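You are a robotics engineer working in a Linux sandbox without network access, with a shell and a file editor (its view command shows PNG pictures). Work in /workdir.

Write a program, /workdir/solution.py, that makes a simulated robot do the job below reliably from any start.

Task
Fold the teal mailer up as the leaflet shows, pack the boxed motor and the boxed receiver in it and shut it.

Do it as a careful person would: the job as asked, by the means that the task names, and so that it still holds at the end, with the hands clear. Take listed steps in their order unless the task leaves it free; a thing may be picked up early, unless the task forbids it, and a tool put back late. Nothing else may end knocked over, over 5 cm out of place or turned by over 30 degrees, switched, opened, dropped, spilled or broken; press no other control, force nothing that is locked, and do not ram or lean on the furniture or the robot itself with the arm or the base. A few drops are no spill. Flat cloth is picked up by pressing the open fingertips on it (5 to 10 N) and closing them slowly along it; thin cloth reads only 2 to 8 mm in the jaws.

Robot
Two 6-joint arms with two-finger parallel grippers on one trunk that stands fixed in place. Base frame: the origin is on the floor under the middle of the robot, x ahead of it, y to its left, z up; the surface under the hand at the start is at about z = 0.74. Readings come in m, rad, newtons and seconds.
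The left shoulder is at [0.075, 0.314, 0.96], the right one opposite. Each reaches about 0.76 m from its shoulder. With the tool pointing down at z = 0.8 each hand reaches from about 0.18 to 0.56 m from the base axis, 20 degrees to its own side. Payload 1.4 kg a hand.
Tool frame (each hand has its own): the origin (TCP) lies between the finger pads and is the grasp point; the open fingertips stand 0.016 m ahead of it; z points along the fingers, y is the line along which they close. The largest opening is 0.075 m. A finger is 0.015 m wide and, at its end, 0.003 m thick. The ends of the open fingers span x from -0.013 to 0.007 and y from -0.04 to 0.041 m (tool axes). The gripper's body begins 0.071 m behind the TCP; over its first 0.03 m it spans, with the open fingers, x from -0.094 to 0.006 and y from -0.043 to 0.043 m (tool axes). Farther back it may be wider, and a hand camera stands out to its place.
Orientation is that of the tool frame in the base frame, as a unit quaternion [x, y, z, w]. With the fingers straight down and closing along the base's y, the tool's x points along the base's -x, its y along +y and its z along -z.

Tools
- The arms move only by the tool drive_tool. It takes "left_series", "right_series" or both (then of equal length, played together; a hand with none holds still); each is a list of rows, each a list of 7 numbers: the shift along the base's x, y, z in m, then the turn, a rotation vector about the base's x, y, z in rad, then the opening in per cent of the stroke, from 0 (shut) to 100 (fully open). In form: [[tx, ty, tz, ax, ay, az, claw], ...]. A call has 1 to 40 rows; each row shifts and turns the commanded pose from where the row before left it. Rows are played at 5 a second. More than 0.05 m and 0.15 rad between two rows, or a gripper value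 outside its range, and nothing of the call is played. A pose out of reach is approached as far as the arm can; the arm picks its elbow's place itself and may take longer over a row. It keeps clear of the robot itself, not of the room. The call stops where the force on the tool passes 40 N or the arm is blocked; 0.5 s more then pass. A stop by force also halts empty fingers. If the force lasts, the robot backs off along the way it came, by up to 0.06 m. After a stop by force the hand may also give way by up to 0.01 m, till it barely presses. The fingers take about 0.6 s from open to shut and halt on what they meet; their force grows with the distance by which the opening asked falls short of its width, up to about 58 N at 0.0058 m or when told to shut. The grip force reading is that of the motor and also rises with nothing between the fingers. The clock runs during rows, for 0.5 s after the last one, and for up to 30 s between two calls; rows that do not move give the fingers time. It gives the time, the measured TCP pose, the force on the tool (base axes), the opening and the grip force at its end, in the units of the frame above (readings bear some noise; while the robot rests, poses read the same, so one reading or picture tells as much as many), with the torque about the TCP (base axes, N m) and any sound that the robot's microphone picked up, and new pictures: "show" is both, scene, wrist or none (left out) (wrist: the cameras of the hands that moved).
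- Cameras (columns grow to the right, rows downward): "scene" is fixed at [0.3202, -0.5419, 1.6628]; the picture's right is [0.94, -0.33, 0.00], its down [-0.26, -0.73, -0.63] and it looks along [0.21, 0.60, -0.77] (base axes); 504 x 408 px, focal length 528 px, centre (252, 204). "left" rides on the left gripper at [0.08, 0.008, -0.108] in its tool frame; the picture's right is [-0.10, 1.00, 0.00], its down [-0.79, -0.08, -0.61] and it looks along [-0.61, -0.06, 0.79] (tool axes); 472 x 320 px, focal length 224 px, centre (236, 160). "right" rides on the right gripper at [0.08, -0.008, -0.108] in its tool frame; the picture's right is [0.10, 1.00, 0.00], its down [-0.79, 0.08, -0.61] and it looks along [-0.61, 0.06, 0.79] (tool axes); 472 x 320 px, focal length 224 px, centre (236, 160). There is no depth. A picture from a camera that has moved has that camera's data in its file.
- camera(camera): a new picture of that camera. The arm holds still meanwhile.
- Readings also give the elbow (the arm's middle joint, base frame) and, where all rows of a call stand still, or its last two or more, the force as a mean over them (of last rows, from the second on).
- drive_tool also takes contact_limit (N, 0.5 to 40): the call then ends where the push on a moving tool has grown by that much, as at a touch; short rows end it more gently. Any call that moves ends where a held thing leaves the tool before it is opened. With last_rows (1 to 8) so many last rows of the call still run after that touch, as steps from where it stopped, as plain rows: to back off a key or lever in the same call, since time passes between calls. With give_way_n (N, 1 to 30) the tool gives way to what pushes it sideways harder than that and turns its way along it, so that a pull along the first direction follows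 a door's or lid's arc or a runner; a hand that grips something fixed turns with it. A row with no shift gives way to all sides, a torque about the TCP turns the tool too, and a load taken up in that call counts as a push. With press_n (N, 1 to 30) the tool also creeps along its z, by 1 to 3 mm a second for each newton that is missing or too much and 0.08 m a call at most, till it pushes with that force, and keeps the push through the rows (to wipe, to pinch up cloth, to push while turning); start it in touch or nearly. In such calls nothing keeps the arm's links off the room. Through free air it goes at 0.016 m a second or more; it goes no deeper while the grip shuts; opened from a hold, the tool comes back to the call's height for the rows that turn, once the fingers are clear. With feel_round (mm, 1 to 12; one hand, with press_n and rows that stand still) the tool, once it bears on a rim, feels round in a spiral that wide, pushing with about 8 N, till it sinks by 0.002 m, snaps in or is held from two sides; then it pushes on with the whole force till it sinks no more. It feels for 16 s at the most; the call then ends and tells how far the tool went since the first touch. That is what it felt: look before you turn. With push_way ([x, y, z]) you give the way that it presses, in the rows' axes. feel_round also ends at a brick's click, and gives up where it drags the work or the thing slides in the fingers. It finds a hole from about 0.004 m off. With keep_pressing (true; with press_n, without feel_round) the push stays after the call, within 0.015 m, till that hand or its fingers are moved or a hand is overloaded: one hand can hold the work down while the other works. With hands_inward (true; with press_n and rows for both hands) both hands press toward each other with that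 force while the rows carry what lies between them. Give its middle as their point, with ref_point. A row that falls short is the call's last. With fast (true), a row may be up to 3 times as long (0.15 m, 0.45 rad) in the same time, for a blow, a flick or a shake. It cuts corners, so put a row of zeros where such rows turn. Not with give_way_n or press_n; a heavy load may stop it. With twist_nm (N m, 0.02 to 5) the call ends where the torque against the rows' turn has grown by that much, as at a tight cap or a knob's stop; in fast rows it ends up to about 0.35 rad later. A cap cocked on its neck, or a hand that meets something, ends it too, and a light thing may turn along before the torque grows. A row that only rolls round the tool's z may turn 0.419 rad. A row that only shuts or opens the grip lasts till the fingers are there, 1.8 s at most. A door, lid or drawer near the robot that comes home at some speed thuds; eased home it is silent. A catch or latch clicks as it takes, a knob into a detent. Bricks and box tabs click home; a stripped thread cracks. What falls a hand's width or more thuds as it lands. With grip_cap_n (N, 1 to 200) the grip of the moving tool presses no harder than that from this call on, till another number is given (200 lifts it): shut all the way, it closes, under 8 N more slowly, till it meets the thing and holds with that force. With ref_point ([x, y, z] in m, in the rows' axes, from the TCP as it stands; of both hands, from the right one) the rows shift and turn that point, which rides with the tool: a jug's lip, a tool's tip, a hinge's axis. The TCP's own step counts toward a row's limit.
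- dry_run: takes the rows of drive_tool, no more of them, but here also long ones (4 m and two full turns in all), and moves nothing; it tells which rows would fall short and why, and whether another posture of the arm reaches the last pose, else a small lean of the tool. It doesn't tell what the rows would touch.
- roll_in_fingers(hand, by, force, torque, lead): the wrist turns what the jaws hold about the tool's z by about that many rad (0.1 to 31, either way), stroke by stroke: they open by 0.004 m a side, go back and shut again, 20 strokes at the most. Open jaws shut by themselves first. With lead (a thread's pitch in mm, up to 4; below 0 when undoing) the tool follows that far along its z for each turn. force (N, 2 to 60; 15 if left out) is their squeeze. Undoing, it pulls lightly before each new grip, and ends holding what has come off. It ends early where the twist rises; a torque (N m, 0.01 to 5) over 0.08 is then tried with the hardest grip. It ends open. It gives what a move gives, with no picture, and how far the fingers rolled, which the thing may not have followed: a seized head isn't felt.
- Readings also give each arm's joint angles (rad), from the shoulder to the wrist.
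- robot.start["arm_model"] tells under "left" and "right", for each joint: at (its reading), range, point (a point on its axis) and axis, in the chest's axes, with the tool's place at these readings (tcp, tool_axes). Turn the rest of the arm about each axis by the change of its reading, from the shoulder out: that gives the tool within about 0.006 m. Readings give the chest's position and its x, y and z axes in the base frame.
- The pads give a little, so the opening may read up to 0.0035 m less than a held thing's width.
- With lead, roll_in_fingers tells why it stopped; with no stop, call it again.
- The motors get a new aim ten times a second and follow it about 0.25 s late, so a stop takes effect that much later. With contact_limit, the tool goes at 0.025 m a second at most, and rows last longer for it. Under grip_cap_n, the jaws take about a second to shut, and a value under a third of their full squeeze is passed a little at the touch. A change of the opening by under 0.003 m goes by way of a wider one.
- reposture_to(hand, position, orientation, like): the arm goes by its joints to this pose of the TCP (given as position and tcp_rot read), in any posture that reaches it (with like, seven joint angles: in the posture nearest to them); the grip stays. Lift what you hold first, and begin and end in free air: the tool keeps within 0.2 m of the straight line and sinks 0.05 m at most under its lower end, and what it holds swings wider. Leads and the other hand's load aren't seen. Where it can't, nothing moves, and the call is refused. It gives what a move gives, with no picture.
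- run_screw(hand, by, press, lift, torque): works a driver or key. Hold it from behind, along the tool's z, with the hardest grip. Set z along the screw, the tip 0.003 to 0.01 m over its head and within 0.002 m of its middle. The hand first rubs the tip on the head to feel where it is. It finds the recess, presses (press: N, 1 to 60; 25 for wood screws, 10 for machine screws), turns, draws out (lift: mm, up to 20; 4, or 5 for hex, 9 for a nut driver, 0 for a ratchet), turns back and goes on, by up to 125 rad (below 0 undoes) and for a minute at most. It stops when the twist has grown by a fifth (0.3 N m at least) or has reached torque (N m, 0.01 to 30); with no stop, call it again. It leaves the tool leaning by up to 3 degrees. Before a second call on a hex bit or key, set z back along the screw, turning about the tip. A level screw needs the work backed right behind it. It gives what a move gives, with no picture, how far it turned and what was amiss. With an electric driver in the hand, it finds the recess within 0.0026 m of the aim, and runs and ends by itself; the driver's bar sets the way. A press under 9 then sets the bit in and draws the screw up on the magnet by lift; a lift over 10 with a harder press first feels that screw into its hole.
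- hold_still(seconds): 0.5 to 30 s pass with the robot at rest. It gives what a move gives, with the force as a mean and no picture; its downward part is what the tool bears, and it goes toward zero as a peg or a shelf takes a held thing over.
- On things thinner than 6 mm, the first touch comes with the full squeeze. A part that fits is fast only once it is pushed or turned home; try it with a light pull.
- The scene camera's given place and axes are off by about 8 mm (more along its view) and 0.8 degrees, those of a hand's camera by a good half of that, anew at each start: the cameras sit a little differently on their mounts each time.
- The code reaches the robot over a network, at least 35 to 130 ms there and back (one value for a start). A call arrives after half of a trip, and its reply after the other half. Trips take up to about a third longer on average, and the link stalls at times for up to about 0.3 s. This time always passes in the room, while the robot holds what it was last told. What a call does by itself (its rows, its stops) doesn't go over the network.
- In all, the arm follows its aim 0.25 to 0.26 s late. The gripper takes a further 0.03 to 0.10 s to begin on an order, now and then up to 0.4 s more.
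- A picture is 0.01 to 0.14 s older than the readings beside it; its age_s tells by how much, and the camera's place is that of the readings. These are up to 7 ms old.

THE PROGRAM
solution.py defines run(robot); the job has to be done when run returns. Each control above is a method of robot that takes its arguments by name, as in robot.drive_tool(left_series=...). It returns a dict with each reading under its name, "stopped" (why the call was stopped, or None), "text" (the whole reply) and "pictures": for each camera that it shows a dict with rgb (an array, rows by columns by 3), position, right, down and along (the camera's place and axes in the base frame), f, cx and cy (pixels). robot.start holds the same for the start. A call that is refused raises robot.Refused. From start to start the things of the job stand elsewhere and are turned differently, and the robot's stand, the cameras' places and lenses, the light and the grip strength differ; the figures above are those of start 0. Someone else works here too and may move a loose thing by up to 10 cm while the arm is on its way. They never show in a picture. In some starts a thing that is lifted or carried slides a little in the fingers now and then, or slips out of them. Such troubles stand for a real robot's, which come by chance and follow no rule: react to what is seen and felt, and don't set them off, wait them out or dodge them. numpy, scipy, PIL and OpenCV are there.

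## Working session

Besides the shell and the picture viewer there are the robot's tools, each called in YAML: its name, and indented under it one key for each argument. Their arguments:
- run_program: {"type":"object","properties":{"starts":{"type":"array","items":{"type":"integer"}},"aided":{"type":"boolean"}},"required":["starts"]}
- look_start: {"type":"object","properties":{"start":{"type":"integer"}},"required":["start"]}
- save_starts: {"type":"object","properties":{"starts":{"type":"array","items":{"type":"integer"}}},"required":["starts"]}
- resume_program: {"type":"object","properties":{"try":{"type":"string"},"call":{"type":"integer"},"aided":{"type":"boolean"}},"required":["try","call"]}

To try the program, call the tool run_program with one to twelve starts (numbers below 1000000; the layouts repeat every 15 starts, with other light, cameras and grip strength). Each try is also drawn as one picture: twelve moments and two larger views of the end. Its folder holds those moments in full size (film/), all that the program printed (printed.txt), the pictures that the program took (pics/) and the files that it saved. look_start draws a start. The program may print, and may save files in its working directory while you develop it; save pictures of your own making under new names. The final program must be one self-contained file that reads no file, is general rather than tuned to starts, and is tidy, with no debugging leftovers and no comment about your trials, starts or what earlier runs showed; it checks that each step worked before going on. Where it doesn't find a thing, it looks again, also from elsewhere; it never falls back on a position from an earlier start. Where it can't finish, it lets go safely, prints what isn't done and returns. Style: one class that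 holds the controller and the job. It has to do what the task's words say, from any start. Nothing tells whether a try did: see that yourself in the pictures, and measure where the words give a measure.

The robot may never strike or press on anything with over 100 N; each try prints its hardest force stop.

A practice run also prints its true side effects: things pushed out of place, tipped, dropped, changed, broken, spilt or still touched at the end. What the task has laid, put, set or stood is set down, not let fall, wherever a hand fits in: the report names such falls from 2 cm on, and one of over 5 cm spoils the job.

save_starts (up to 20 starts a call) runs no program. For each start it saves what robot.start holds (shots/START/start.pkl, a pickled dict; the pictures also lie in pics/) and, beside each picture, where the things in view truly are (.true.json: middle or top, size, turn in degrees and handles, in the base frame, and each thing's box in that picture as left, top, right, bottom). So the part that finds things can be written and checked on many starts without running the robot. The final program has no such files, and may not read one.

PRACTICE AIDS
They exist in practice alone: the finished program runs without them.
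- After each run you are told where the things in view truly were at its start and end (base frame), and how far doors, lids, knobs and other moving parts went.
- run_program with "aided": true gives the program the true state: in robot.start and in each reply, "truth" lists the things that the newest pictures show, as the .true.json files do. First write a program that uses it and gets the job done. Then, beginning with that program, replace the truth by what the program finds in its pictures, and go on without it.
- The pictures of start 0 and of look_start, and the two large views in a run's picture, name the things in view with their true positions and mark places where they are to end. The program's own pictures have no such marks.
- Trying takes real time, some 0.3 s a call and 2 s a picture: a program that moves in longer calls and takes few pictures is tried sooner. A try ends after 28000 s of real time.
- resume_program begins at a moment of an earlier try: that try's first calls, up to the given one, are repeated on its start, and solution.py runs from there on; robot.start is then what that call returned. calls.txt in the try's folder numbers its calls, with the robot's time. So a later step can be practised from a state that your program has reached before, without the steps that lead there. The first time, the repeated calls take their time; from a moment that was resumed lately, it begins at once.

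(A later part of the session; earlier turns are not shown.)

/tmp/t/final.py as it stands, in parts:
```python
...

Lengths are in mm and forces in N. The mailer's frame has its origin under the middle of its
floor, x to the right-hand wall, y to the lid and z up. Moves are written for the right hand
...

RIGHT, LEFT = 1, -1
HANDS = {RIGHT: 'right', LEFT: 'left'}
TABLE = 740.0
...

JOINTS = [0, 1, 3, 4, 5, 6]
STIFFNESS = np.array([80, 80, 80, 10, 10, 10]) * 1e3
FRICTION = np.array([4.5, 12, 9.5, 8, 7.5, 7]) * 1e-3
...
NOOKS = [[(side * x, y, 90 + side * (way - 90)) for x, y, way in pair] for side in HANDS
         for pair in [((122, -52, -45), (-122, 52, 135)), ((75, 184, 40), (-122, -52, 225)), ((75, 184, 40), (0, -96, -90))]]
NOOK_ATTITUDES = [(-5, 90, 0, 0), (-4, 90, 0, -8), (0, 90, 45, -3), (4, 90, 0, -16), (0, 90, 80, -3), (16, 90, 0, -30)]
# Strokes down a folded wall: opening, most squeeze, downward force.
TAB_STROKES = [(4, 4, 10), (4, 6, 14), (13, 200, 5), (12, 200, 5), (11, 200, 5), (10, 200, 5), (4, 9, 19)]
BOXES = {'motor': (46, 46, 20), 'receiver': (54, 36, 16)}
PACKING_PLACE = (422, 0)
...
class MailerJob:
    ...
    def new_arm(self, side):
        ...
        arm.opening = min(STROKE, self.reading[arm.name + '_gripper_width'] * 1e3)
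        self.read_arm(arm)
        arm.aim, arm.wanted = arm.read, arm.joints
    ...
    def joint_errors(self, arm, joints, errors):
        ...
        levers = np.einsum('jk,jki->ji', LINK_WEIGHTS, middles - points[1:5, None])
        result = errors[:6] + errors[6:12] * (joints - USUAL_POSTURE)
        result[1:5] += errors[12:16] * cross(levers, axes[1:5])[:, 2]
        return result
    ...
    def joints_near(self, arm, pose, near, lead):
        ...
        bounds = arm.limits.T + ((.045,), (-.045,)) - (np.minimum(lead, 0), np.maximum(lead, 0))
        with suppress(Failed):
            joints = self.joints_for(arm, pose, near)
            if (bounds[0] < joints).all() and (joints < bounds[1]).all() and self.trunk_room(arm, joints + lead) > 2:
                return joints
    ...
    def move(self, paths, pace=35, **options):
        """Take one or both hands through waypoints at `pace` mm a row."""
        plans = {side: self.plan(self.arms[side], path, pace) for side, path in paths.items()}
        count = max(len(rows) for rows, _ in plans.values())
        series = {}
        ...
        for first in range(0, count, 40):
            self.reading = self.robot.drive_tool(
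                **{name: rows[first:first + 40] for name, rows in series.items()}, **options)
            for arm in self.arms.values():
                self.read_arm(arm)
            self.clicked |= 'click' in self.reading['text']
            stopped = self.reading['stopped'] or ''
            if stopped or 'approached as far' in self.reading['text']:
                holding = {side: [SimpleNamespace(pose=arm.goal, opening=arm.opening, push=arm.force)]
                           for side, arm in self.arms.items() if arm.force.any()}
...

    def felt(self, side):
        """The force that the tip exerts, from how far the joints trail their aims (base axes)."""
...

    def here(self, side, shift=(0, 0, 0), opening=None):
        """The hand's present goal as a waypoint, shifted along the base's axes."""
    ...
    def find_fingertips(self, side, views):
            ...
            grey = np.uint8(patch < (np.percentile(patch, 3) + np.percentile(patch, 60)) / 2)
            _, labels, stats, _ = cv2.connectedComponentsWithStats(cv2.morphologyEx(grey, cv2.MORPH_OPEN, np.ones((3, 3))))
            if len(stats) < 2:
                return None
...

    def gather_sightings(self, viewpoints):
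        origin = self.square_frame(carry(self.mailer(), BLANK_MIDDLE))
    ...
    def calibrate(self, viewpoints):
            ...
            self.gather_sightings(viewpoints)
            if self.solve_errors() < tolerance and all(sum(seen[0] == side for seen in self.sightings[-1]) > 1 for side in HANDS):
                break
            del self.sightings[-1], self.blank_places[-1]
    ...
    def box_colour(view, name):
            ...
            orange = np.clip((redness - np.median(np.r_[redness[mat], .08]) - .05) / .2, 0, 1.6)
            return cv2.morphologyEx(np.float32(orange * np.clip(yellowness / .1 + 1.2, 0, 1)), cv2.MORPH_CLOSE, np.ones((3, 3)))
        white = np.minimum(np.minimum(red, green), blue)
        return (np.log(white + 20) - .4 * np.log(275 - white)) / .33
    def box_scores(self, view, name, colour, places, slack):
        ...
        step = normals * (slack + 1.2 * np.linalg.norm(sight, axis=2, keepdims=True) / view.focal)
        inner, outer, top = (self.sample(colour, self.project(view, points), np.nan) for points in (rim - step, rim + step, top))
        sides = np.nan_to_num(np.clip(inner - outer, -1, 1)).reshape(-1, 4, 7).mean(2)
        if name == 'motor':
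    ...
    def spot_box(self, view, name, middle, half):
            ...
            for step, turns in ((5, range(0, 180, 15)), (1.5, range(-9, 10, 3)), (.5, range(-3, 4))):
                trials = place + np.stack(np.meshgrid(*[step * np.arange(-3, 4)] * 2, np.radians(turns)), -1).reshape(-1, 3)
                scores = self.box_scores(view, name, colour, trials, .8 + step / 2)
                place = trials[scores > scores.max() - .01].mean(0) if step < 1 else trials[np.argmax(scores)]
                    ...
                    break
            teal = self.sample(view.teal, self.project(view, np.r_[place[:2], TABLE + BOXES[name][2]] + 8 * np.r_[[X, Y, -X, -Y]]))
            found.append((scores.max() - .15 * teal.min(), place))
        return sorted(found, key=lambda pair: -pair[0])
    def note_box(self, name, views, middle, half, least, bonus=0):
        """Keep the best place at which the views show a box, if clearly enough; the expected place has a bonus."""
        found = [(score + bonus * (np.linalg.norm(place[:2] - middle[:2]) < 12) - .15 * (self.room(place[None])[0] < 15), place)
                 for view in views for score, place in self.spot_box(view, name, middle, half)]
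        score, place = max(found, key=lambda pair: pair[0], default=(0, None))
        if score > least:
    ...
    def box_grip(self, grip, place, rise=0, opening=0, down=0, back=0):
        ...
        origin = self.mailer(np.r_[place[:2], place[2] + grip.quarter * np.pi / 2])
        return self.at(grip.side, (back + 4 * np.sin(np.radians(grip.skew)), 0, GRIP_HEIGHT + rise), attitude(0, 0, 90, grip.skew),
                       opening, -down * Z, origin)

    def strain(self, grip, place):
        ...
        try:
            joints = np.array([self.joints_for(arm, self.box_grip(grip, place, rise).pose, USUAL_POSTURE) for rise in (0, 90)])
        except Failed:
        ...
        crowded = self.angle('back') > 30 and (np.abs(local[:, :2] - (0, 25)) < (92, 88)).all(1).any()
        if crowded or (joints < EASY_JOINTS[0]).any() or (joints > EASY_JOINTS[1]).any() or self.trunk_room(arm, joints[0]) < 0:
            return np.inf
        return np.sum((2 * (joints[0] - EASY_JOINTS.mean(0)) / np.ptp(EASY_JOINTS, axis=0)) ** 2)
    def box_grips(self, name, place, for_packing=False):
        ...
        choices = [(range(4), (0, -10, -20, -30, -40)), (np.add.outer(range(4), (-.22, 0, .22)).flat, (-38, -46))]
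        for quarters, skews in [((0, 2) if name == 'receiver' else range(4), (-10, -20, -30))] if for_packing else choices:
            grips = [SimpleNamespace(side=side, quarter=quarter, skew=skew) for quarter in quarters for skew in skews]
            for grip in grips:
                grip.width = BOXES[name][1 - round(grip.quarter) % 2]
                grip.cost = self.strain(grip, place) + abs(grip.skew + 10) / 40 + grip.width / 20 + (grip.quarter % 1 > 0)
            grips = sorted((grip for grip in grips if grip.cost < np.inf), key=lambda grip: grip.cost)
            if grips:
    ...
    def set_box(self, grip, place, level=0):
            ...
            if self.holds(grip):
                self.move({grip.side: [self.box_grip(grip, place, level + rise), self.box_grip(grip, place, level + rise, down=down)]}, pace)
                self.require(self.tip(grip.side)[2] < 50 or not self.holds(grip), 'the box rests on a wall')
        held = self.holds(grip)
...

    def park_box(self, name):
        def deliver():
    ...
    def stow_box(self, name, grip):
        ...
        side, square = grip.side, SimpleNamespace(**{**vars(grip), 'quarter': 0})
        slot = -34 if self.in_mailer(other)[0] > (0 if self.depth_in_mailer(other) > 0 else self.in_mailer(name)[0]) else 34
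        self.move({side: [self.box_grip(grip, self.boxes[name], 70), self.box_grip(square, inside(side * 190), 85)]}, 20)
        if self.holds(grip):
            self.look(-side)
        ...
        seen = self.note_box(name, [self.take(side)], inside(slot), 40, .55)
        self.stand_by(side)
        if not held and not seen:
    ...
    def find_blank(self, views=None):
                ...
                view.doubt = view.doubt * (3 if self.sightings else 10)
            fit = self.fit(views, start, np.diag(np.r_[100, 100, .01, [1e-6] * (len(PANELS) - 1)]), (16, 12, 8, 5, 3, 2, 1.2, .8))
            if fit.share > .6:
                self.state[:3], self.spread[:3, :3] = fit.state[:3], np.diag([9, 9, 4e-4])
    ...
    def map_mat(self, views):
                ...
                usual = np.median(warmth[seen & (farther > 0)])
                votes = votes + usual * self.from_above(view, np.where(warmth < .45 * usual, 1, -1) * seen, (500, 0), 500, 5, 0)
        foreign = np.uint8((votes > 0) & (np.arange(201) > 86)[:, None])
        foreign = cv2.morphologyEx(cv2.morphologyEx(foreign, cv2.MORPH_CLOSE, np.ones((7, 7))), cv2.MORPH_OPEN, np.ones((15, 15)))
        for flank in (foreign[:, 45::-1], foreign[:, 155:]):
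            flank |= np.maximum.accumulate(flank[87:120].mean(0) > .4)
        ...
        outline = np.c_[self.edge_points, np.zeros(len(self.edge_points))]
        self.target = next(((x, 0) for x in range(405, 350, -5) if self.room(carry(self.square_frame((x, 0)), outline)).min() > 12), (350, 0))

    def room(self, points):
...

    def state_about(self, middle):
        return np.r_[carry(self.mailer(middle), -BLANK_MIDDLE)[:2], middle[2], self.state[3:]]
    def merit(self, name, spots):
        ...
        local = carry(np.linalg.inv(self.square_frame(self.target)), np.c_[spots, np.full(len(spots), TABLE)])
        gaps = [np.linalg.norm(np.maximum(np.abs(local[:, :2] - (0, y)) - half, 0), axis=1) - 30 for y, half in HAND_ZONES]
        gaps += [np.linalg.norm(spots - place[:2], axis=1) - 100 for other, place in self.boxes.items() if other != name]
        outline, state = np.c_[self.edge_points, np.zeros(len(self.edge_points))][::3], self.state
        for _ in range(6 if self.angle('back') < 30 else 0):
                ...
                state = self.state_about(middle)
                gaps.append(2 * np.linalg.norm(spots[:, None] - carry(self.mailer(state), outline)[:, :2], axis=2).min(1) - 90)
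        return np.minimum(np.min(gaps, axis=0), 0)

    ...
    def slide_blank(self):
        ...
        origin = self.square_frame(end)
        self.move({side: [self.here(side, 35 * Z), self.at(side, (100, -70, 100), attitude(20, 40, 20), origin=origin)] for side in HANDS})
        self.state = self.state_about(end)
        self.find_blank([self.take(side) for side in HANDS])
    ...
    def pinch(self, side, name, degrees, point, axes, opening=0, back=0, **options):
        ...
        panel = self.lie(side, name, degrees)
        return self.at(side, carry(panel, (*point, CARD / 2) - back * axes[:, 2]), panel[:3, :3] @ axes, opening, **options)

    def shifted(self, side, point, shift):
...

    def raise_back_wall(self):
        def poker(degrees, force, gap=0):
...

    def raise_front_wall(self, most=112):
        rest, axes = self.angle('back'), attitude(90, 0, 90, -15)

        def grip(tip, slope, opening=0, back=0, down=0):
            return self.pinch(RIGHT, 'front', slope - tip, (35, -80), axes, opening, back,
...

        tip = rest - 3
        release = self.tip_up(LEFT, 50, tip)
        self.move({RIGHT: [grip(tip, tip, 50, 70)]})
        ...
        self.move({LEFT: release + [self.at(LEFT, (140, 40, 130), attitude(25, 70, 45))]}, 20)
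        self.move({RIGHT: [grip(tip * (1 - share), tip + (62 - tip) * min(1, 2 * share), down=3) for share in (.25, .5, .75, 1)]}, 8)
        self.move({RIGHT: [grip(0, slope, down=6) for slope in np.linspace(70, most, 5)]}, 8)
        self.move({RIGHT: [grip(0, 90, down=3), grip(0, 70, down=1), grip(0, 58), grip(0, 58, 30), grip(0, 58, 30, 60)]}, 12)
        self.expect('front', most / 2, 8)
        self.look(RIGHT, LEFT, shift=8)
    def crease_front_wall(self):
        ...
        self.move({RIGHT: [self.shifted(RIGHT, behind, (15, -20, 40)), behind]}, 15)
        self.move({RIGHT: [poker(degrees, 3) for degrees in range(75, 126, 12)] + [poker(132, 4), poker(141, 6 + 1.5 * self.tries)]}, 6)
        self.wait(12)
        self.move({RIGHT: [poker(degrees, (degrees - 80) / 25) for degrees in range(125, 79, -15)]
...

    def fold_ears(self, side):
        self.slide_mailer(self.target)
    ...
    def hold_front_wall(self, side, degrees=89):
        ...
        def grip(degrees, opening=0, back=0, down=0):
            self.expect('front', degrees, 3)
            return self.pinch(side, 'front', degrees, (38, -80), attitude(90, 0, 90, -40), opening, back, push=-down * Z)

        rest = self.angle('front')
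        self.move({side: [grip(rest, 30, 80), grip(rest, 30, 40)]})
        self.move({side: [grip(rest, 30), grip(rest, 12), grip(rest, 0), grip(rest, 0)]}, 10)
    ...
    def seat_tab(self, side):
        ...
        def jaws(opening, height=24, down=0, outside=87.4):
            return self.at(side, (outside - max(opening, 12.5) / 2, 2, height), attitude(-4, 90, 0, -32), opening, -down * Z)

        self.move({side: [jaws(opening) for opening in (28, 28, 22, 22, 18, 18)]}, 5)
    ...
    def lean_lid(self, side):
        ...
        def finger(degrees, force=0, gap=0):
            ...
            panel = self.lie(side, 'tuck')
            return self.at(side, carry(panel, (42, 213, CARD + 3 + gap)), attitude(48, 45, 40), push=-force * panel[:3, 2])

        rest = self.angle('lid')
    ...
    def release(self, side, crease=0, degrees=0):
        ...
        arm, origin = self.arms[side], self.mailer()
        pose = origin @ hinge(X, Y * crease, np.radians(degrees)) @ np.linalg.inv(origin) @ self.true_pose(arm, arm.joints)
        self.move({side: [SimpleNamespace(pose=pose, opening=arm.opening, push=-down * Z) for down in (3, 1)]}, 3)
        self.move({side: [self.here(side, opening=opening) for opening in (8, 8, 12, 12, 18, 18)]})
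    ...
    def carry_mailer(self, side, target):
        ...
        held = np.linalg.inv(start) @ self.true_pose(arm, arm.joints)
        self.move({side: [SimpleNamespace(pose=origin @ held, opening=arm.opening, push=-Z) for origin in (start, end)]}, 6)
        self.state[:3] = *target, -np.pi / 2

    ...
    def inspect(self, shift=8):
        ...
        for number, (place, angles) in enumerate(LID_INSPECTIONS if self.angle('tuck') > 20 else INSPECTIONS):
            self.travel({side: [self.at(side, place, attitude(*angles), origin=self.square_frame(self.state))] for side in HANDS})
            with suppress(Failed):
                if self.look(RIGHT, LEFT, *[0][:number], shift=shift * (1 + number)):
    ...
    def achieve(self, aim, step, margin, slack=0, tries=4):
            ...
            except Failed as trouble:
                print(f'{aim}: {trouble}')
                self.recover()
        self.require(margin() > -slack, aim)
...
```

```bash
cd /workdir/src; cp -r /workdir/src /tmp/t/src_pre; python3 - <<'E'
from ed import *
import re
H,A,S,C,B,L,T,W,D,I,R='0_head.py 1_arm.py 2_see.py 3_cal.py 4_boxes.py 4_lay.py 5_tools.py 6_walls.py 7_sides.py 8_lid.py 8_run.py'.split()
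sub(H,"for pair in [((122, -52, -45), (-122, 52, 135)), ((75, 184, 40), (-122, -52, 225)), ((75, 184, 40), (0, -96, -90))]]",
"for pair in [((122, -52, -45), (-122, 52, 135)), ((75, 184, 40), (-122, -52, 225)),\n                      ((75, 184, 40), (0, -96, -90))]]")
sub(S,'''"""Update the mailer's model from these cameras; it may have slid by `shift` mm. Tells whether they showed it."""''',
'''"""Update the model of the mailer, which may have slid by `shift` mm. Tells whether the cameras showed it."""''')
fn(S,'on_level','')
sub(C,"""            _, labels, stats, _ = cv2.connectedComponentsWithStats(cv2.morphologyEx(grey, cv2.MORPH_OPEN, np.ones((3, 3))))
""","""            grey = cv2.morphologyEx(grey, cv2.MORPH_OPEN, np.ones((3, 3)))
            _, labels, stats, _ = cv2.connectedComponentsWithStats(grey)
""")
sub(C,"""            if self.solve_errors() < tolerance and all(sum(seen[0] == side for seen in self.sightings[-1]) > 1 for side in HANDS):
""","""            fewest = min(sum(seen[0] == side for seen in self.sightings[-1]) for side in HANDS)
            if self.solve_errors() < tolerance and fewest > 1:
""")
sub(B,"""            return cv2.morphologyEx(np.float32(orange * np.clip(yellowness / .1 + 1.2, 0, 1)), cv2.MORPH_CLOSE, np.ones((3, 3)))
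""","""            orange = np.float32(orange * np.clip(yellowness / .1 + 1.2, 0, 1))
            return cv2.morphologyEx(orange, cv2.MORPH_CLOSE, np.ones((3, 3)))
""")
sub(B,"np.nan) for points in (rim - step, rim + step, top))","np.nan)\n                             for points in (rim - step, rim + step, top))")
sub(B,"""                trials = place + np.stack(np.meshgrid(*[step * np.arange(-3, 4)] * 2, np.radians(turns)), -1).reshape(-1, 3)
""","""                shifts = step * np.arange(-3, 4)
                trials = place + np.stack(np.meshgrid(shifts, shifts, np.radians(turns)), -1).reshape(-1, 3)
""")
sub(B,"""            teal = self.sample(view.teal, self.project(view, np.r_[place[:2], TABLE + BOXES[name][2]] + 8 * np.r_[[X, Y, -X, -Y]]))
""","""            top = np.r_[place[:2], TABLE + BOXES[name][2]] + 8 * np.array([X, Y, -X, -Y])
            teal = self.sample(view.teal, self.project(view, top))
""")
sub(B,"""        found = [(score + bonus * (np.linalg.norm(place[:2] - middle[:2]) < 12) - .15 * (self.room(place[None])[0] < 15), place)
                 for view in views for score, place in self.spot_box(view, name, middle, half)]
""","""        def credit(place):
            return bonus * (np.linalg.norm(place[:2] - middle[:2]) < 12) - .15 * (self.room(place[None])[0] < 15)

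        found = [(score + credit(place), place)
                 for view in views for score, place in self.spot_box(view, name, middle, half)]
""")
sub(B,"""        return self.at(grip.side, (back + 4 * np.sin(np.radians(grip.skew)), 0, GRIP_HEIGHT + rise), attitude(0, 0, 90, grip.skew),
                       opening, -down * Z, origin)
""","""        return self.at(grip.side, (back + 4 * np.sin(np.radians(grip.skew)), 0, GRIP_HEIGHT + rise),
                       attitude(0, 0, 90, grip.skew), opening, -down * Z, origin)
""")
sub(B,"USUAL_POSTURE) for rise in (0, 90)])","USUAL_POSTURE)\n                               for rise in (0, 90)])")
sub(B,"""        if crowded or (joints < EASY_JOINTS[0]).any() or (joints > EASY_JOINTS[1]).any() or self.trunk_room(arm, joints[0]) < 0:
""","""        easy = (EASY_JOINTS[0] <= joints).all() and (joints <= EASY_JOINTS[1]).all()
        if crowded or not easy or self.trunk_room(arm, joints[0]) < 0:
""")
sub(B,"""        for quarters, skews in [((0, 2) if name == 'receiver' else range(4), (-10, -20, -30))] if for_packing else choices:
""","""        if for_packing:
            choices = [((0, 2) if name == 'receiver' else range(4), (-10, -20, -30))]
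        for quarters, skews in choices:
""")
sub(B,"""grip.cost = self.strain(grip, place) + abs(grip.skew + 10) / 40 + grip.width / 20 + (grip.quarter % 1 > 0)
""","""grip.cost = (self.strain(grip, place) + abs(grip.skew + 10) / 40 + grip.width / 20
                             + (grip.quarter % 1 > 0))
""")
sub(B,"self.box_grip(grip, place, level + rise), self.box_grip(grip, place, level + rise, down=down)]}, pace)",
"self.box_grip(grip, place, level + rise),\n                                       self.box_grip(grip, place, level + rise, down=down)]}, pace)")
sub(B,"""        slot = -34 if self.in_mailer(other)[0] > (0 if self.depth_in_mailer(other) > 0 else self.in_mailer(name)[0]) else 34
        self.move({side: [self.box_grip(grip, self.boxes[name], 70), self.box_grip(square, inside(side * 190), 85)]}, 20)
""","""        divide = 0 if self.depth_in_mailer(other) > 0 else self.in_mailer(name)[0]
        slot = -34 if self.in_mailer(other)[0] > divide else 34
        self.move({side: [self.box_grip(grip, self.boxes[name], 70),
                          self.box_grip(square, inside(side * 190), 85)]}, 20)
""")
sub(L,"""            fit = self.fit(views, start, np.diag(np.r_[100, 100, .01, [1e-6] * (len(PANELS) - 1)]), (16, 12, 8, 5, 3, 2, 1.2, .8))
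""","""            spread = np.diag(np.r_[100, 100, .01, [1e-6] * (len(PANELS) - 1)])
            fit = self.fit(views, start, spread, widths=(16, 12, 8, 5, 3, 2, 1.2, .8))
""")
sub(L,"""                votes = votes + usual * self.from_above(view, np.where(warmth < .45 * usual, 1, -1) * seen, (500, 0), 500, 5, 0)
""","""                cold = np.where(warmth < .45 * usual, 1, -1) * seen
                votes = votes + usual * self.from_above(view, cold, (500, 0), 500, 5, 0)
""")
sub(L,"""        foreign = cv2.morphologyEx(cv2.morphologyEx(foreign, cv2.MORPH_CLOSE, np.ones((7, 7))), cv2.MORPH_OPEN, np.ones((15, 15)))
""","""        foreign = cv2.morphologyEx(foreign, cv2.MORPH_CLOSE, np.ones((7, 7)))
        foreign = cv2.morphologyEx(foreign, cv2.MORPH_OPEN, np.ones((15, 15)))
""")
sub(L,"""        self.target = next(((x, 0) for x in range(405, 350, -5) if self.room(carry(self.square_frame((x, 0)), outline)).min() > 12), (350, 0))
""","""        for x in range(405, 345, -5):
            self.target = (x, 0)
            if self.room(carry(self.square_frame(self.target), outline)).min() > 12:
                break
""")
sub(L,"axis=1) - 30 for y, half in HAND_ZONES]","axis=1) - 30\n                for y, half in HAND_ZONES]")
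sub(L,"axis=1) - 100 for other, place in","axis=1) - 100\n                 for other, place in")
sub(L,"""                gaps.append(2 * np.linalg.norm(spots[:, None] - carry(self.mailer(state), outline)[:, :2], axis=2).min(1) - 90)
""","""                swept = carry(self.mailer(state), outline)[:, :2]
                gaps.append(2 * np.linalg.norm(spots[:, None] - swept, axis=2).min(1) - 90)
""")
sub(L,"attitude(20, 40, 20), origin=origin)] for side in HANDS})","attitude(20, 40, 20), origin=origin)]\n                   for side in HANDS})")
sub(T,"""        return self.at(side, carry(panel, (*point, CARD / 2) - back * axes[:, 2]), panel[:3, :3] @ axes, opening, **options)
""","""        place = carry(panel, (*point, CARD / 2) - back * axes[:, 2])
        return self.at(side, place, panel[:3, :3] @ axes, opening, **options)
""")
sub(W,"down=3) for share in (.25, .5, .75, 1)]}, 8)","down=3)\n                           for share in (.25, .5, .75, 1)]}, 8)")
sub(W,"grip(0, 70, down=1), grip(0, 58), grip(0, 58, 30), grip(0, 58, 30, 60)]}, 12)","grip(0, 70, down=1), grip(0, 58),\n                           grip(0, 58, 30), grip(0, 58, 30, 60)]}, 12)")
sub(W,"range(75, 126, 12)] + [poker(132, 4)","range(75, 126, 12)]\n                   + [poker(132, 4)")
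sub(W,"""            return self.pinch(side, 'front', degrees, (38, -80), attitude(90, 0, 90, -40), opening, back, push=-down * Z)

        rest = self.angle('front')
""","""            return self.pinch(side, 'front', degrees, (38, -80), axes, opening, back, push=-down * Z)

        rest, axes = self.angle('front'), attitude(90, 0, 90, -40)
""")
sub(W,"""    def raise_front_wall(self, most=112):
        rest, axes = self.angle('back'), attitude(90, 0, 90, -15)

""","""    def raise_front_wall(self):
        \"\"\"Tip the mailer, pinch its front wall, and fold that up while bringing the mailer down again.\"\"\"
""")
sub(W,"        tip = rest - 3\n","        tip, axes = self.angle('back') - 3, attitude(90, 0, 90, -15)\n")
sub(W,"np.linspace(70, most, 5)","np.linspace(70, 112, 5)")
sub(W,"self.expect('front', most / 2, 8)","self.expect('front', 56, 8)")
sub(D,"""            return self.at(side, (outside - max(opening, 12.5) / 2, 2, height), attitude(-4, 90, 0, -32), opening, -down * Z)
""","""            place = (outside - max(opening, 12.5) / 2, 2, height)
            return self.at(side, place, attitude(-4, 90, 0, -32), opening, -down * Z)
""")
sub(D,"attitude(48, 45, 40), push=-force * panel[:3, 2])","attitude(48, 45, 40),\n                           push=-force * panel[:3, 2])")
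sub(D,"""        pose = origin @ hinge(X, Y * crease, np.radians(degrees)) @ np.linalg.inv(origin) @ self.true_pose(arm, arm.joints)
""","""        held = np.linalg.inv(origin) @ self.true_pose(arm, arm.joints)
        pose = origin @ hinge(X, Y * crease, np.radians(degrees)) @ held
""")
sub(D,"push=-Z) for origin in (start, end)]}, 6)","push=-Z)\n                          for origin in (start, end)]}, 6)")
sub(I,"-deeper * degrees / 158) for degrees","-deeper * degrees / 158)\n                              for degrees")
sub(I,"""        self.move({LEFT: [self.tuck_grip(*step) for step in np.linspace((closing, slope - closing, 2), (-lean, lean + 68, 5), 7)]}, 6)
""","""        twist = np.linspace((closing, slope - closing, 2), (-lean, lean + 68, 5), 7)
        self.move({LEFT: [self.tuck_grip(*step) for step in twist]}, 6)
""")
s=open(I).read()
a=s.index("        self.steer({side: [corner(early - 3");b=s.index("        self.wait(10)\n        self.move({side: [self.here(side), self.here(side, 25")
open(I,'w').write(s[:a]+"""        gather = [corner(early - 3, 78, tilt, 15, 1.3, .4), corner(early, 97, tilt, 8, 2.4, .5),
                  corner(early + 3, 97, tilt, 0, 2.7, .8), corner(max(early + 3, 36), 97, max(tilt, 10), 0, 2.7, .8)]
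        self.steer({side: gather}, 5, 14, 10)
        lead_in = [corner(max(early + 3, 46), 97, 17, 0, 2.7, .6), corner(56, 97, 21, 0, 2.7, .6),
                   corner(64, 97, 24, 0, 2.7, .6), corner(72, 93, 24, 0, 2.7, 1)]
        self.steer({side: lead_in, -side: [backstop(0, 1.3)] * len(lead_in)}, 5, 14, 10)
        press = [on_lid(75, 17, 58, 5), on_lid(78, 9, 66, 8)] + [on_lid(closing, 3, 68, 9) for closing in (83, 88, 92)]
        self.steer({side: press}, 4, 30, (5, 5, 0))
"""+s[b:])
sub(I,"(30, 5, 60)), LEFT: self.shifted","(30, 5, 60)),\n                 LEFT: self.shifted")
sub(R,"""            self.travel({side: [self.at(side, place, attitude(*angles), origin=self.square_frame(self.state))] for side in HANDS})
""","""            origin = self.square_frame(self.state)
            self.travel({side: [self.at(side, place, attitude(*angles), origin=origin)] for side in HANDS})
""")
sub(R,"partial(self.pack_box, name), partial(","partial(self.pack_box, name),\n                         partial(")
sub(R,"partial(self.crease_wing, side), self.beyond","partial(self.crease_wing, side),\n                         self.beyond")
# felt -> dev
s=open(A).read();a=s.index("    def felt(");b=s.index("    def here(")
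open('dev.py','a').write('\n'+s[a:b]);open(A,'w').write(s[:a]+s[b:])
def doc(path,name,text):
    s=open(path).read();m=re.search(r'^( *)def '+name+r'\(.*\):\n',s,re.M);assert m and len(m.group(1))<=4,name
    open(path,'w').write(s[:m.end()]+m.group(1)+'    """'+text+'"""\n'+s[m.end():])
for p,n,t in [(A,'new_arm',"An arm's geometry, its errors as far as they are known, and what it was last told."),
(A,'read_arm',"Take an arm's tip pose, joint angles and opening from the newest reading."),
(A,'true_pose',"Where the tip truly is at these readings."),
(S,'tint_view',"Work out how teal each pixel of a view is."),
(S,'silhouette',"The pixels of a view that the mailer covers in this state."),
(S,'doubt',"By how many degrees a crease may stand off its noted angle."),
(C,'gather_sightings',"Take both hands' cameras round the flat blank."),
(B,'park_box',"Move a box to where it is out of the way."),
(B,'holds',"Whether the jaws stand as far apart as the box is wide."),
(L,'state_about',"The state in which the blank's middle is at x, y and yaw."),
(T,'let_go',"Take the push off a hand and draw it back along its fingers."),
(T,'note',"Expect the crease of a panel on this side at an angle."),
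(W,'raise_back_wall',"Reach under the lid and swing it over, so that the back wall folds beyond upright."),
(W,'stand_by',"Take a hand to where it is clear of the mailer and sees it."),
(W,'fold_ears',"Fold both ears of one side, while the other hand holds the front wall."),
(D,'strip',"The angles of a side strip's three creases."),
(R,'lay_out',"Find the blank and the boxes, clear the mat and lay the blank square before the robot."),
(R,'begin_back_wall',"The next small step towards getting the back wall off the table."),
(R,'crease_wing',"Fold a wing of the lid, while the other hand holds the front wall."),
(H,'hinge',"The pose that turns about an axis through a point."),
(H,'carry',"Points given in a pose's frame, in the frame that the pose is given in."),
]: doc(p,n,t)
sub(A,"""        plans = {side: self.plan(self.arms[side], path, pace) for side, path in paths.items()}
""","""        plans = {side: self.plan(self.arms[side], path, pace) for side, path in paths.items()}
""")
sub(A,"""            self.reading = self.robot.drive_tool(
                **{name: rows[first:first + 40] for name, rows in series.items()}, **options)
""","""            try:
                self.reading = self.robot.drive_tool(
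                    **{name: rows[first:first + 40] for name, rows in series.items()}, **options)
            except self.robot.Refused as refusal:
                for side in paths:
                    self.resume_aim(side)
                raise Failed('the robot refused a move') from refusal
""")
fn(R,'finish','''
    def finish(self):
        self.expect('back', min(self.angle('back'), 80), 3)
        self.achieve('square the walls', self.square_up, self.beyond(85, 'front', 'back'), 10, 3)
        self.achieve('press the lid home', self.press_lid, lambda: self.closing() - 85, 3, 3)
''')
fn(R,'run','''
    def run(self):
        steps = [('lay out the blank', self.lay_out), ('raise the front and back walls', self.raise_walls),
                 ('fold the ears', self.fold_all_ears), ('raise the side walls', self.lift_strips),
                 ('lock the side walls', self.close_walls), ('pack the boxes', self.pack),
                 ('fold the wings and the tuck flap', self.fold_flaps), ('shut the lid', self.shut),
                 ('square the mailer', self.finish)]
        for number, (_, step) in enumerate(steps):
            try:
                step()
            except (Failed, self.robot.Refused, ValueError) as reason:
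                print(f'Stopped: {reason}. Not done:', '; '.join(name for name, _ in steps[number:]))
                self.log('FAILED', step.__name__, reason, getattr(MailerJob, 'unreach', '') if 'reach' in str(reason) else '')  #D
                self.log(__import__('traceback').format_exc()) if not isinstance(reason, Failed) else 0  #D
                self.retreat()
                self.log('END', self.peek(RIGHT, LEFT, 0))  #D
                return
            self.mark(f's{number + 1}')  #D
        print('The mailer is folded, packed and shut.')
        self.log('END', self.peek(RIGHT, LEFT, 0))  #D
        self.wait(30)  #D
        self.log('END+30', self.peek(RIGHT, LEFT))  #D
''')
sub(R,"self.require(margin() > -slack, aim)","self.require(margin() > -slack, f'could not {aim}')")
sub(R,"print(f'{aim}: {trouble}')","print(f'While trying to {aim}: {trouble}.')")
E
grep -n "take(0)\|(0, RIGHT\|\[0\]\[:number\]\|HANDS.get\|if side:\|if view.side" [0-8]*.py | grep -v '#D$'; OUT=/tmp/t/final.py ./mk.py final; awk 'length>120' /tmp/t/final.py; grep -n -B2 -A1 "# ----" /tmp/t/final.py | cut -c1-70
```

```text
2_see.py:80:        name = HANDS.get(side, 'scene')
2_see.py:87:        if side:
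2_see.py:351:                if view.side:
3_cal.py:125:        view = self.take(0)
4_boxes.py:82:        return [self.take(side) for side in (0, RIGHT, LEFT)]
8_run.py:15:                if self.look(RIGHT, LEFT, *[0][:number], shift=shift * (1 + number)):
            return self.at(side, front + across * span / 2 + lift * Z, axes, span - 2.5, forward * normal - force * lid[:3, 1])
178-        self.build_blank()
179-
180:    # ---- The arms' geometry ----
181-
--
294-        return carry(np.linalg.inv(self.mailer()), place) * (side,
295-
296:    # ---- Motion ----
297-
--
415-                               opening=arm.opening if opening is N
416-
417:    # ---- The mailer's model ----
418-
--
482-        return result
483-
484:    # ---- Pictures ----
485-
--
766-        return fit.share > .55
767-
768:    # ---- Learning the arms' and cameras' errors from the flat bl
769-
--
893-
894-
895:    # ---- Finding the boxes ----
896-
--
983-        raise Failed(f'the {name} is nowhere to be seen')
984-
985:    # ---- Handling the boxes ----
986-
--
1182-                self.inspect()
1183-
1184:    # ---- Laying things out ----
1185-
--
1332-        start, end = self.next_stroke(self.state)
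1333-        return 10 - max(170 * abs(end[2] - start[2]), np.linalg.n
1334:    # ---- Handling card ----
1335-
--
1403-        shift = self.mailer()[:3, :3] @ (np.array(shift) * (side,
1404-        return SimpleNamespace(pose=frame(place=shift) @ point.po
1405:    # ---- Front and back walls, and their ears ----
1406-
--
1581-        self.move({side: [grip(degrees, down=3), grip(degrees, do
1582-
1583:    # ---- Side walls ----
1584-
--
1733-            self.inspect()
1734-
1735:    # ---- Lid ----
1736-
--
1891-        self.inspect()
1892-
1893:    # ---- The job ----
1894-
```

```bash
cd /workdir/src; python3 - <<'E'
from ed import *
sub('mk.py',"body=''.join(open(p).read() for p in parts)","body='\\n'.join(open(p).read().strip('\\n')+'\\n' for p in parts)+'\\n'")
sub('8_lid.py',"axes, span - 2.5, forward * normal","axes, span - 2.5,\n                           forward * normal")
sub('0_head.py',"RIGHT, LEFT = 1, -1\n","RIGHT, LEFT, SCENE = 1, -1, 0\n")
sub('2_see.py','''"""A view from a hand's camera, or with side 0 from the scene camera."""''','''"""A view from a hand's camera or from the scene camera."""''')
sub('2_see.py',"        if side:\n","        if side != SCENE:\n")
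sub('2_see.py',"if view.side:\n","if view.side != SCENE:\n")
sub('3_cal.py',"self.take(0)","self.take(SCENE)")
sub('4_boxes.py',"(0, RIGHT, LEFT)","(SCENE, RIGHT, LEFT)")
sub('8_run.py',"""            with suppress(Failed):
                if self.look(RIGHT, LEFT, *[0][:number], shift=shift * (1 + number)):
""","""            cameras = (RIGHT, LEFT, SCENE) if number else (RIGHT, LEFT)
            with suppress(Failed):
                if self.look(*cameras, shift=shift * (1 + number)):
""")
sub('0_head.py','''Lengths are in mm and forces in N.''','''The hand cameras are first calibrated against the flat blank. A hinged model of the mailer is then
fitted to the pictures after every step, and a step is repeated until that model shows it done.
The arms are soft, so a push is made by aiming beyond the place that the fingers touch.

Lengths are in mm and forces in N.''')
sub('0_head.py',"JOINTS = [0, 1, 3, 4, 5, 6]\n","# The joints that move, their stiffness (N mm/rad) and how far friction lets them trail (rad).\nJOINTS = [0, 1, 3, 4, 5, 6]\n")
sub('0_head.py',"BOXES = {","# Length, width and height of the boxes.\nBOXES = {")
open('x/slip.py','w').write('''
def exp(job):
    import random
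    mode = int(abs(job.reading['right_position'][2]) * 1e4 + abs(job.reading['left_position'][1]) * 1e4) % 4
    victim = list(BOXES)[int(abs(job.reading['right_position'][1]) * 1e4) % 2]
    job.log('INJECT', mode, victim)
    stow, move, state = job.stow_box, job.move, {'n': None, 'done': False}
    def my_stow(name, grip):
        if name == victim and not state['done']:
            state.update(n=0, side=grip.side, done=True)
        return stow(name, grip)
    def my_move(paths, pace=35, **options):
        if state['n'] is None:
            return move(paths, pace, **options)
        state['n'] += 1
        side = state['side']
        if state['n'] == (1 if mode < 2 else 2):
            state['n'] = None
            end = paths[side][-1]
            share = (.5, 1, .72, 1)[mode]
            start = job.arms[side].goal if mode >= 2 else paths[side][0].pose
            part = SimpleNamespace(pose=nudge(start, share * twist_between(start, end.pose)), opening=0, push=np.zeros(3))
            move({side: paths[side][:-1] + [part]}, pace)
            w = job.arms[side].width
            move({side: [job.here(side, opening=w + 7)] * 4 + [job.here(side, opening=0)] * 6})
            job.log('INJECTED', job.tip(side), job.peek(side, -side), job.truth.get('boxed ' + victim))
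            return move({side: [end]}, pace)
        return move(paths, pace, **options)
    job.stow_box, job.move = my_stow, my_move
    MailerJob.mark = lambda self, name: self.log('MARK', name, 't=%.0f' % self.reading['time_s'])
    job.run()
''')
E
cat x/restsim.py; OUT=/tmp/t/final.py ./mk.py final; tail -32 /tmp/t/final.py
```

```text
def exp(job):
    import os
    job.state[:3]=float(os.environ.get('X0',405)),0,-np.pi/2
    for a in job.arms.values(): a.limits[2]=ELBOW_RANGE
    job.pack=lambda:None;job.target=(job.state[0],0);job.state[1]=float(os.environ.get('Y0',0));job.state[2]+=np.radians(float(os.environ.get('A0',0)));job.squareness=lambda:0
    ow=MailerJob.seat_tab
    def w(s,side): ow(s,side);s.clicked=True
    MailerJob.seat_tab=w
    job.run(1)

    def tuck_in(self):
        self.slide_mailer(self.target)
        self.close_lid(RIGHT)

    def shut(self):
        self.achieve('tuck the lid in', self.tuck_in, lambda: self.closing() - 69, tries=3)
        self.achieve('press the lid down', self.press_lid, lambda: self.closing() - 82, 12, 1)

    def finish(self):
        self.expect('back', min(self.angle('back'), 80), 3)
        self.achieve('square the walls', self.square_up, self.beyond(85, 'front', 'back'), 10, 3)
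        self.achieve('press the lid home', self.press_lid, lambda: self.closing() - 85, 3, 3)

    def run(self):
        steps = [('lay out the blank', self.lay_out), ('raise the front and back walls', self.raise_walls),
                 ('fold the ears', self.fold_all_ears), ('raise the side walls', self.lift_strips),
                 ('lock the side walls', self.close_walls), ('pack the boxes', self.pack),
                 ('fold the wings and the tuck flap', self.fold_flaps), ('shut the lid', self.shut),
                 ('square the mailer', self.finish)]
        for number, (_, step) in enumerate(steps):
            try:
                step()
            except (Failed, self.robot.Refused, ValueError) as reason:
                print(f'Stopped: {reason}. Not done:', '; '.join(name for name, _ in steps[number:]))
                self.retreat()
                return
        print('The mailer is folded, packed and shut.')


def run(robot):
    MailerJob(robot).run()
```

```bash
cd /workdir/src; sed -i 's/job.run(1)/job.lay_out=lambda:None;job.run()/' x/restsim.py; ./mk.py restsim.py 114_start70 s1; timeout 300 python3 ../dev/sim.py 2>&1 | tail -8 | cut -c1-200; ./mk.py; cat ../dev/bx2.py | head -20
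```

```text
resume runs/114_start70 95
341 ['fold_flaps:2121', 'achieve:2007', 'tilt_lid:1857'] lJ3 0.11
343 ['achieve:2007', 'tilt_lid:1858', 'leave_tuck:1834'] lJ3 0.11
367 ['achieve:2007', 'square_up:1938', 'go:1932'] rBODY 175 J3 2.54
368 ['achieve:2007', 'square_up:1939', 'go:1932'] rBODY 177 J3 2.45
370 ['achieve:2007', 'square_up:1942', 'go:1932'] rBODY 175 J3 2.47
371 ['achieve:2007', 'square_up:1943', 'go:1932'] rBODY 184 J3 2.54
The mailer is folded, packed and shut.
ok t=674
#!/usr/bin/env python3
"bx2.py name: true/false scores on saved starts and saved box views"
import os;os.environ['OMP_NUM_THREADS']=os.environ['OPENBLAS_NUM_THREADS']='1'
from bx import *
import json
from multiprocessing import Pool
cv2.setNumThreads(1)
name=sys.argv[1]
def rate(job,views,t,middle,half,tag):
    out=[]
    for v in views:
        c=np.array(t['centre'])*1e3;p=job.project(v,c+np.array([(x,y,0) for x in(-28,28) for y in (-28,28)]))
        vis=(job.sample(v.hidden,p,1)==0).all()
        fd=job.spot_box(v,name,middle,half)
        good=[(s,q) for s,q in fd if np.linalg.norm(q[:2]-c[:2])<45];bad=[(s,q) for s,q in fd if np.linalg.norm(q[:2]-c[:2])>=45]
        s,q=(good+[(0,np.zeros(3))])[0];b,r=(bad+[(0,np.zeros(3))])[0]
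        crop=lambda w:cv2.getRectSubPix(np.uint8(v.rgb[...,::-1].copy()),(90,90),tuple(np.clip(job.project(v,np.r_[w[:2],755]),0,(471,319))))
        out.append((tag,v.side,vis,s,b,G['wrap'](np.degrees(q[2])-t['yaw'],90 if name=='motor' else 180),r[:2].round(),crop(c),crop(r)))
    return out
def one(f):
```

```bash
cd /workdir/src; cat > ../dev/lint.py <<'E'
import symtable,builtins,sys,ast
s=open(sys.argv[1]).read();top=symtable.symtable(s,'f','exec');G={x.get_name() for x in top.get_symbols() if x.is_assigned() or x.is_imported() or x.is_namespace()}
def used(t,n): return any(x.get_name()==n and x.is_referenced() for x in t.get_symbols()) or any(used(c,n) for c in t.get_children())
def walk(t):
    for x in t.get_symbols():
        n=x.get_name()
        if x.is_global() and n not in G and not hasattr(builtins,n): print('undefined',t.get_name(),n)
        if t is not top and str(t.get_type()).lower().endswith('function') and x.is_local() and not used(t,n) and n not in('_','self','.0'): print('unused',t.get_name(),n)
    for c in t.get_children(): walk(c)
walk(top)
for n in G:
    if not used(top,n): print('unused global',n)
E
python3 ../dev/lint.py /tmp/t/final.py; ./mk.py slip.py
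```

```text
unused move done
unused hand_shape sign
unused robot_mask cube
unused robot_mask tip
unused tip_corners width
unused solve_errors sighting
unused solve_errors fingertips
unused solve_errors place
unused gather_sightings origin
unused gather_sightings place
unused gather_sightings angles
unused note_box half
unused note_box credit
unused survey place
unused survey angles
unused survey origin
unused box_grips side
unused box_grips skews
unused merit name
unused merit local
unused slide_blank origin
unused fingers steps
unused strip side
unused carry_mailer held
unused fold_wing deeper
unused go steps
unused inspect place
unused inspect angles
unused inspect origin
unused global run
```

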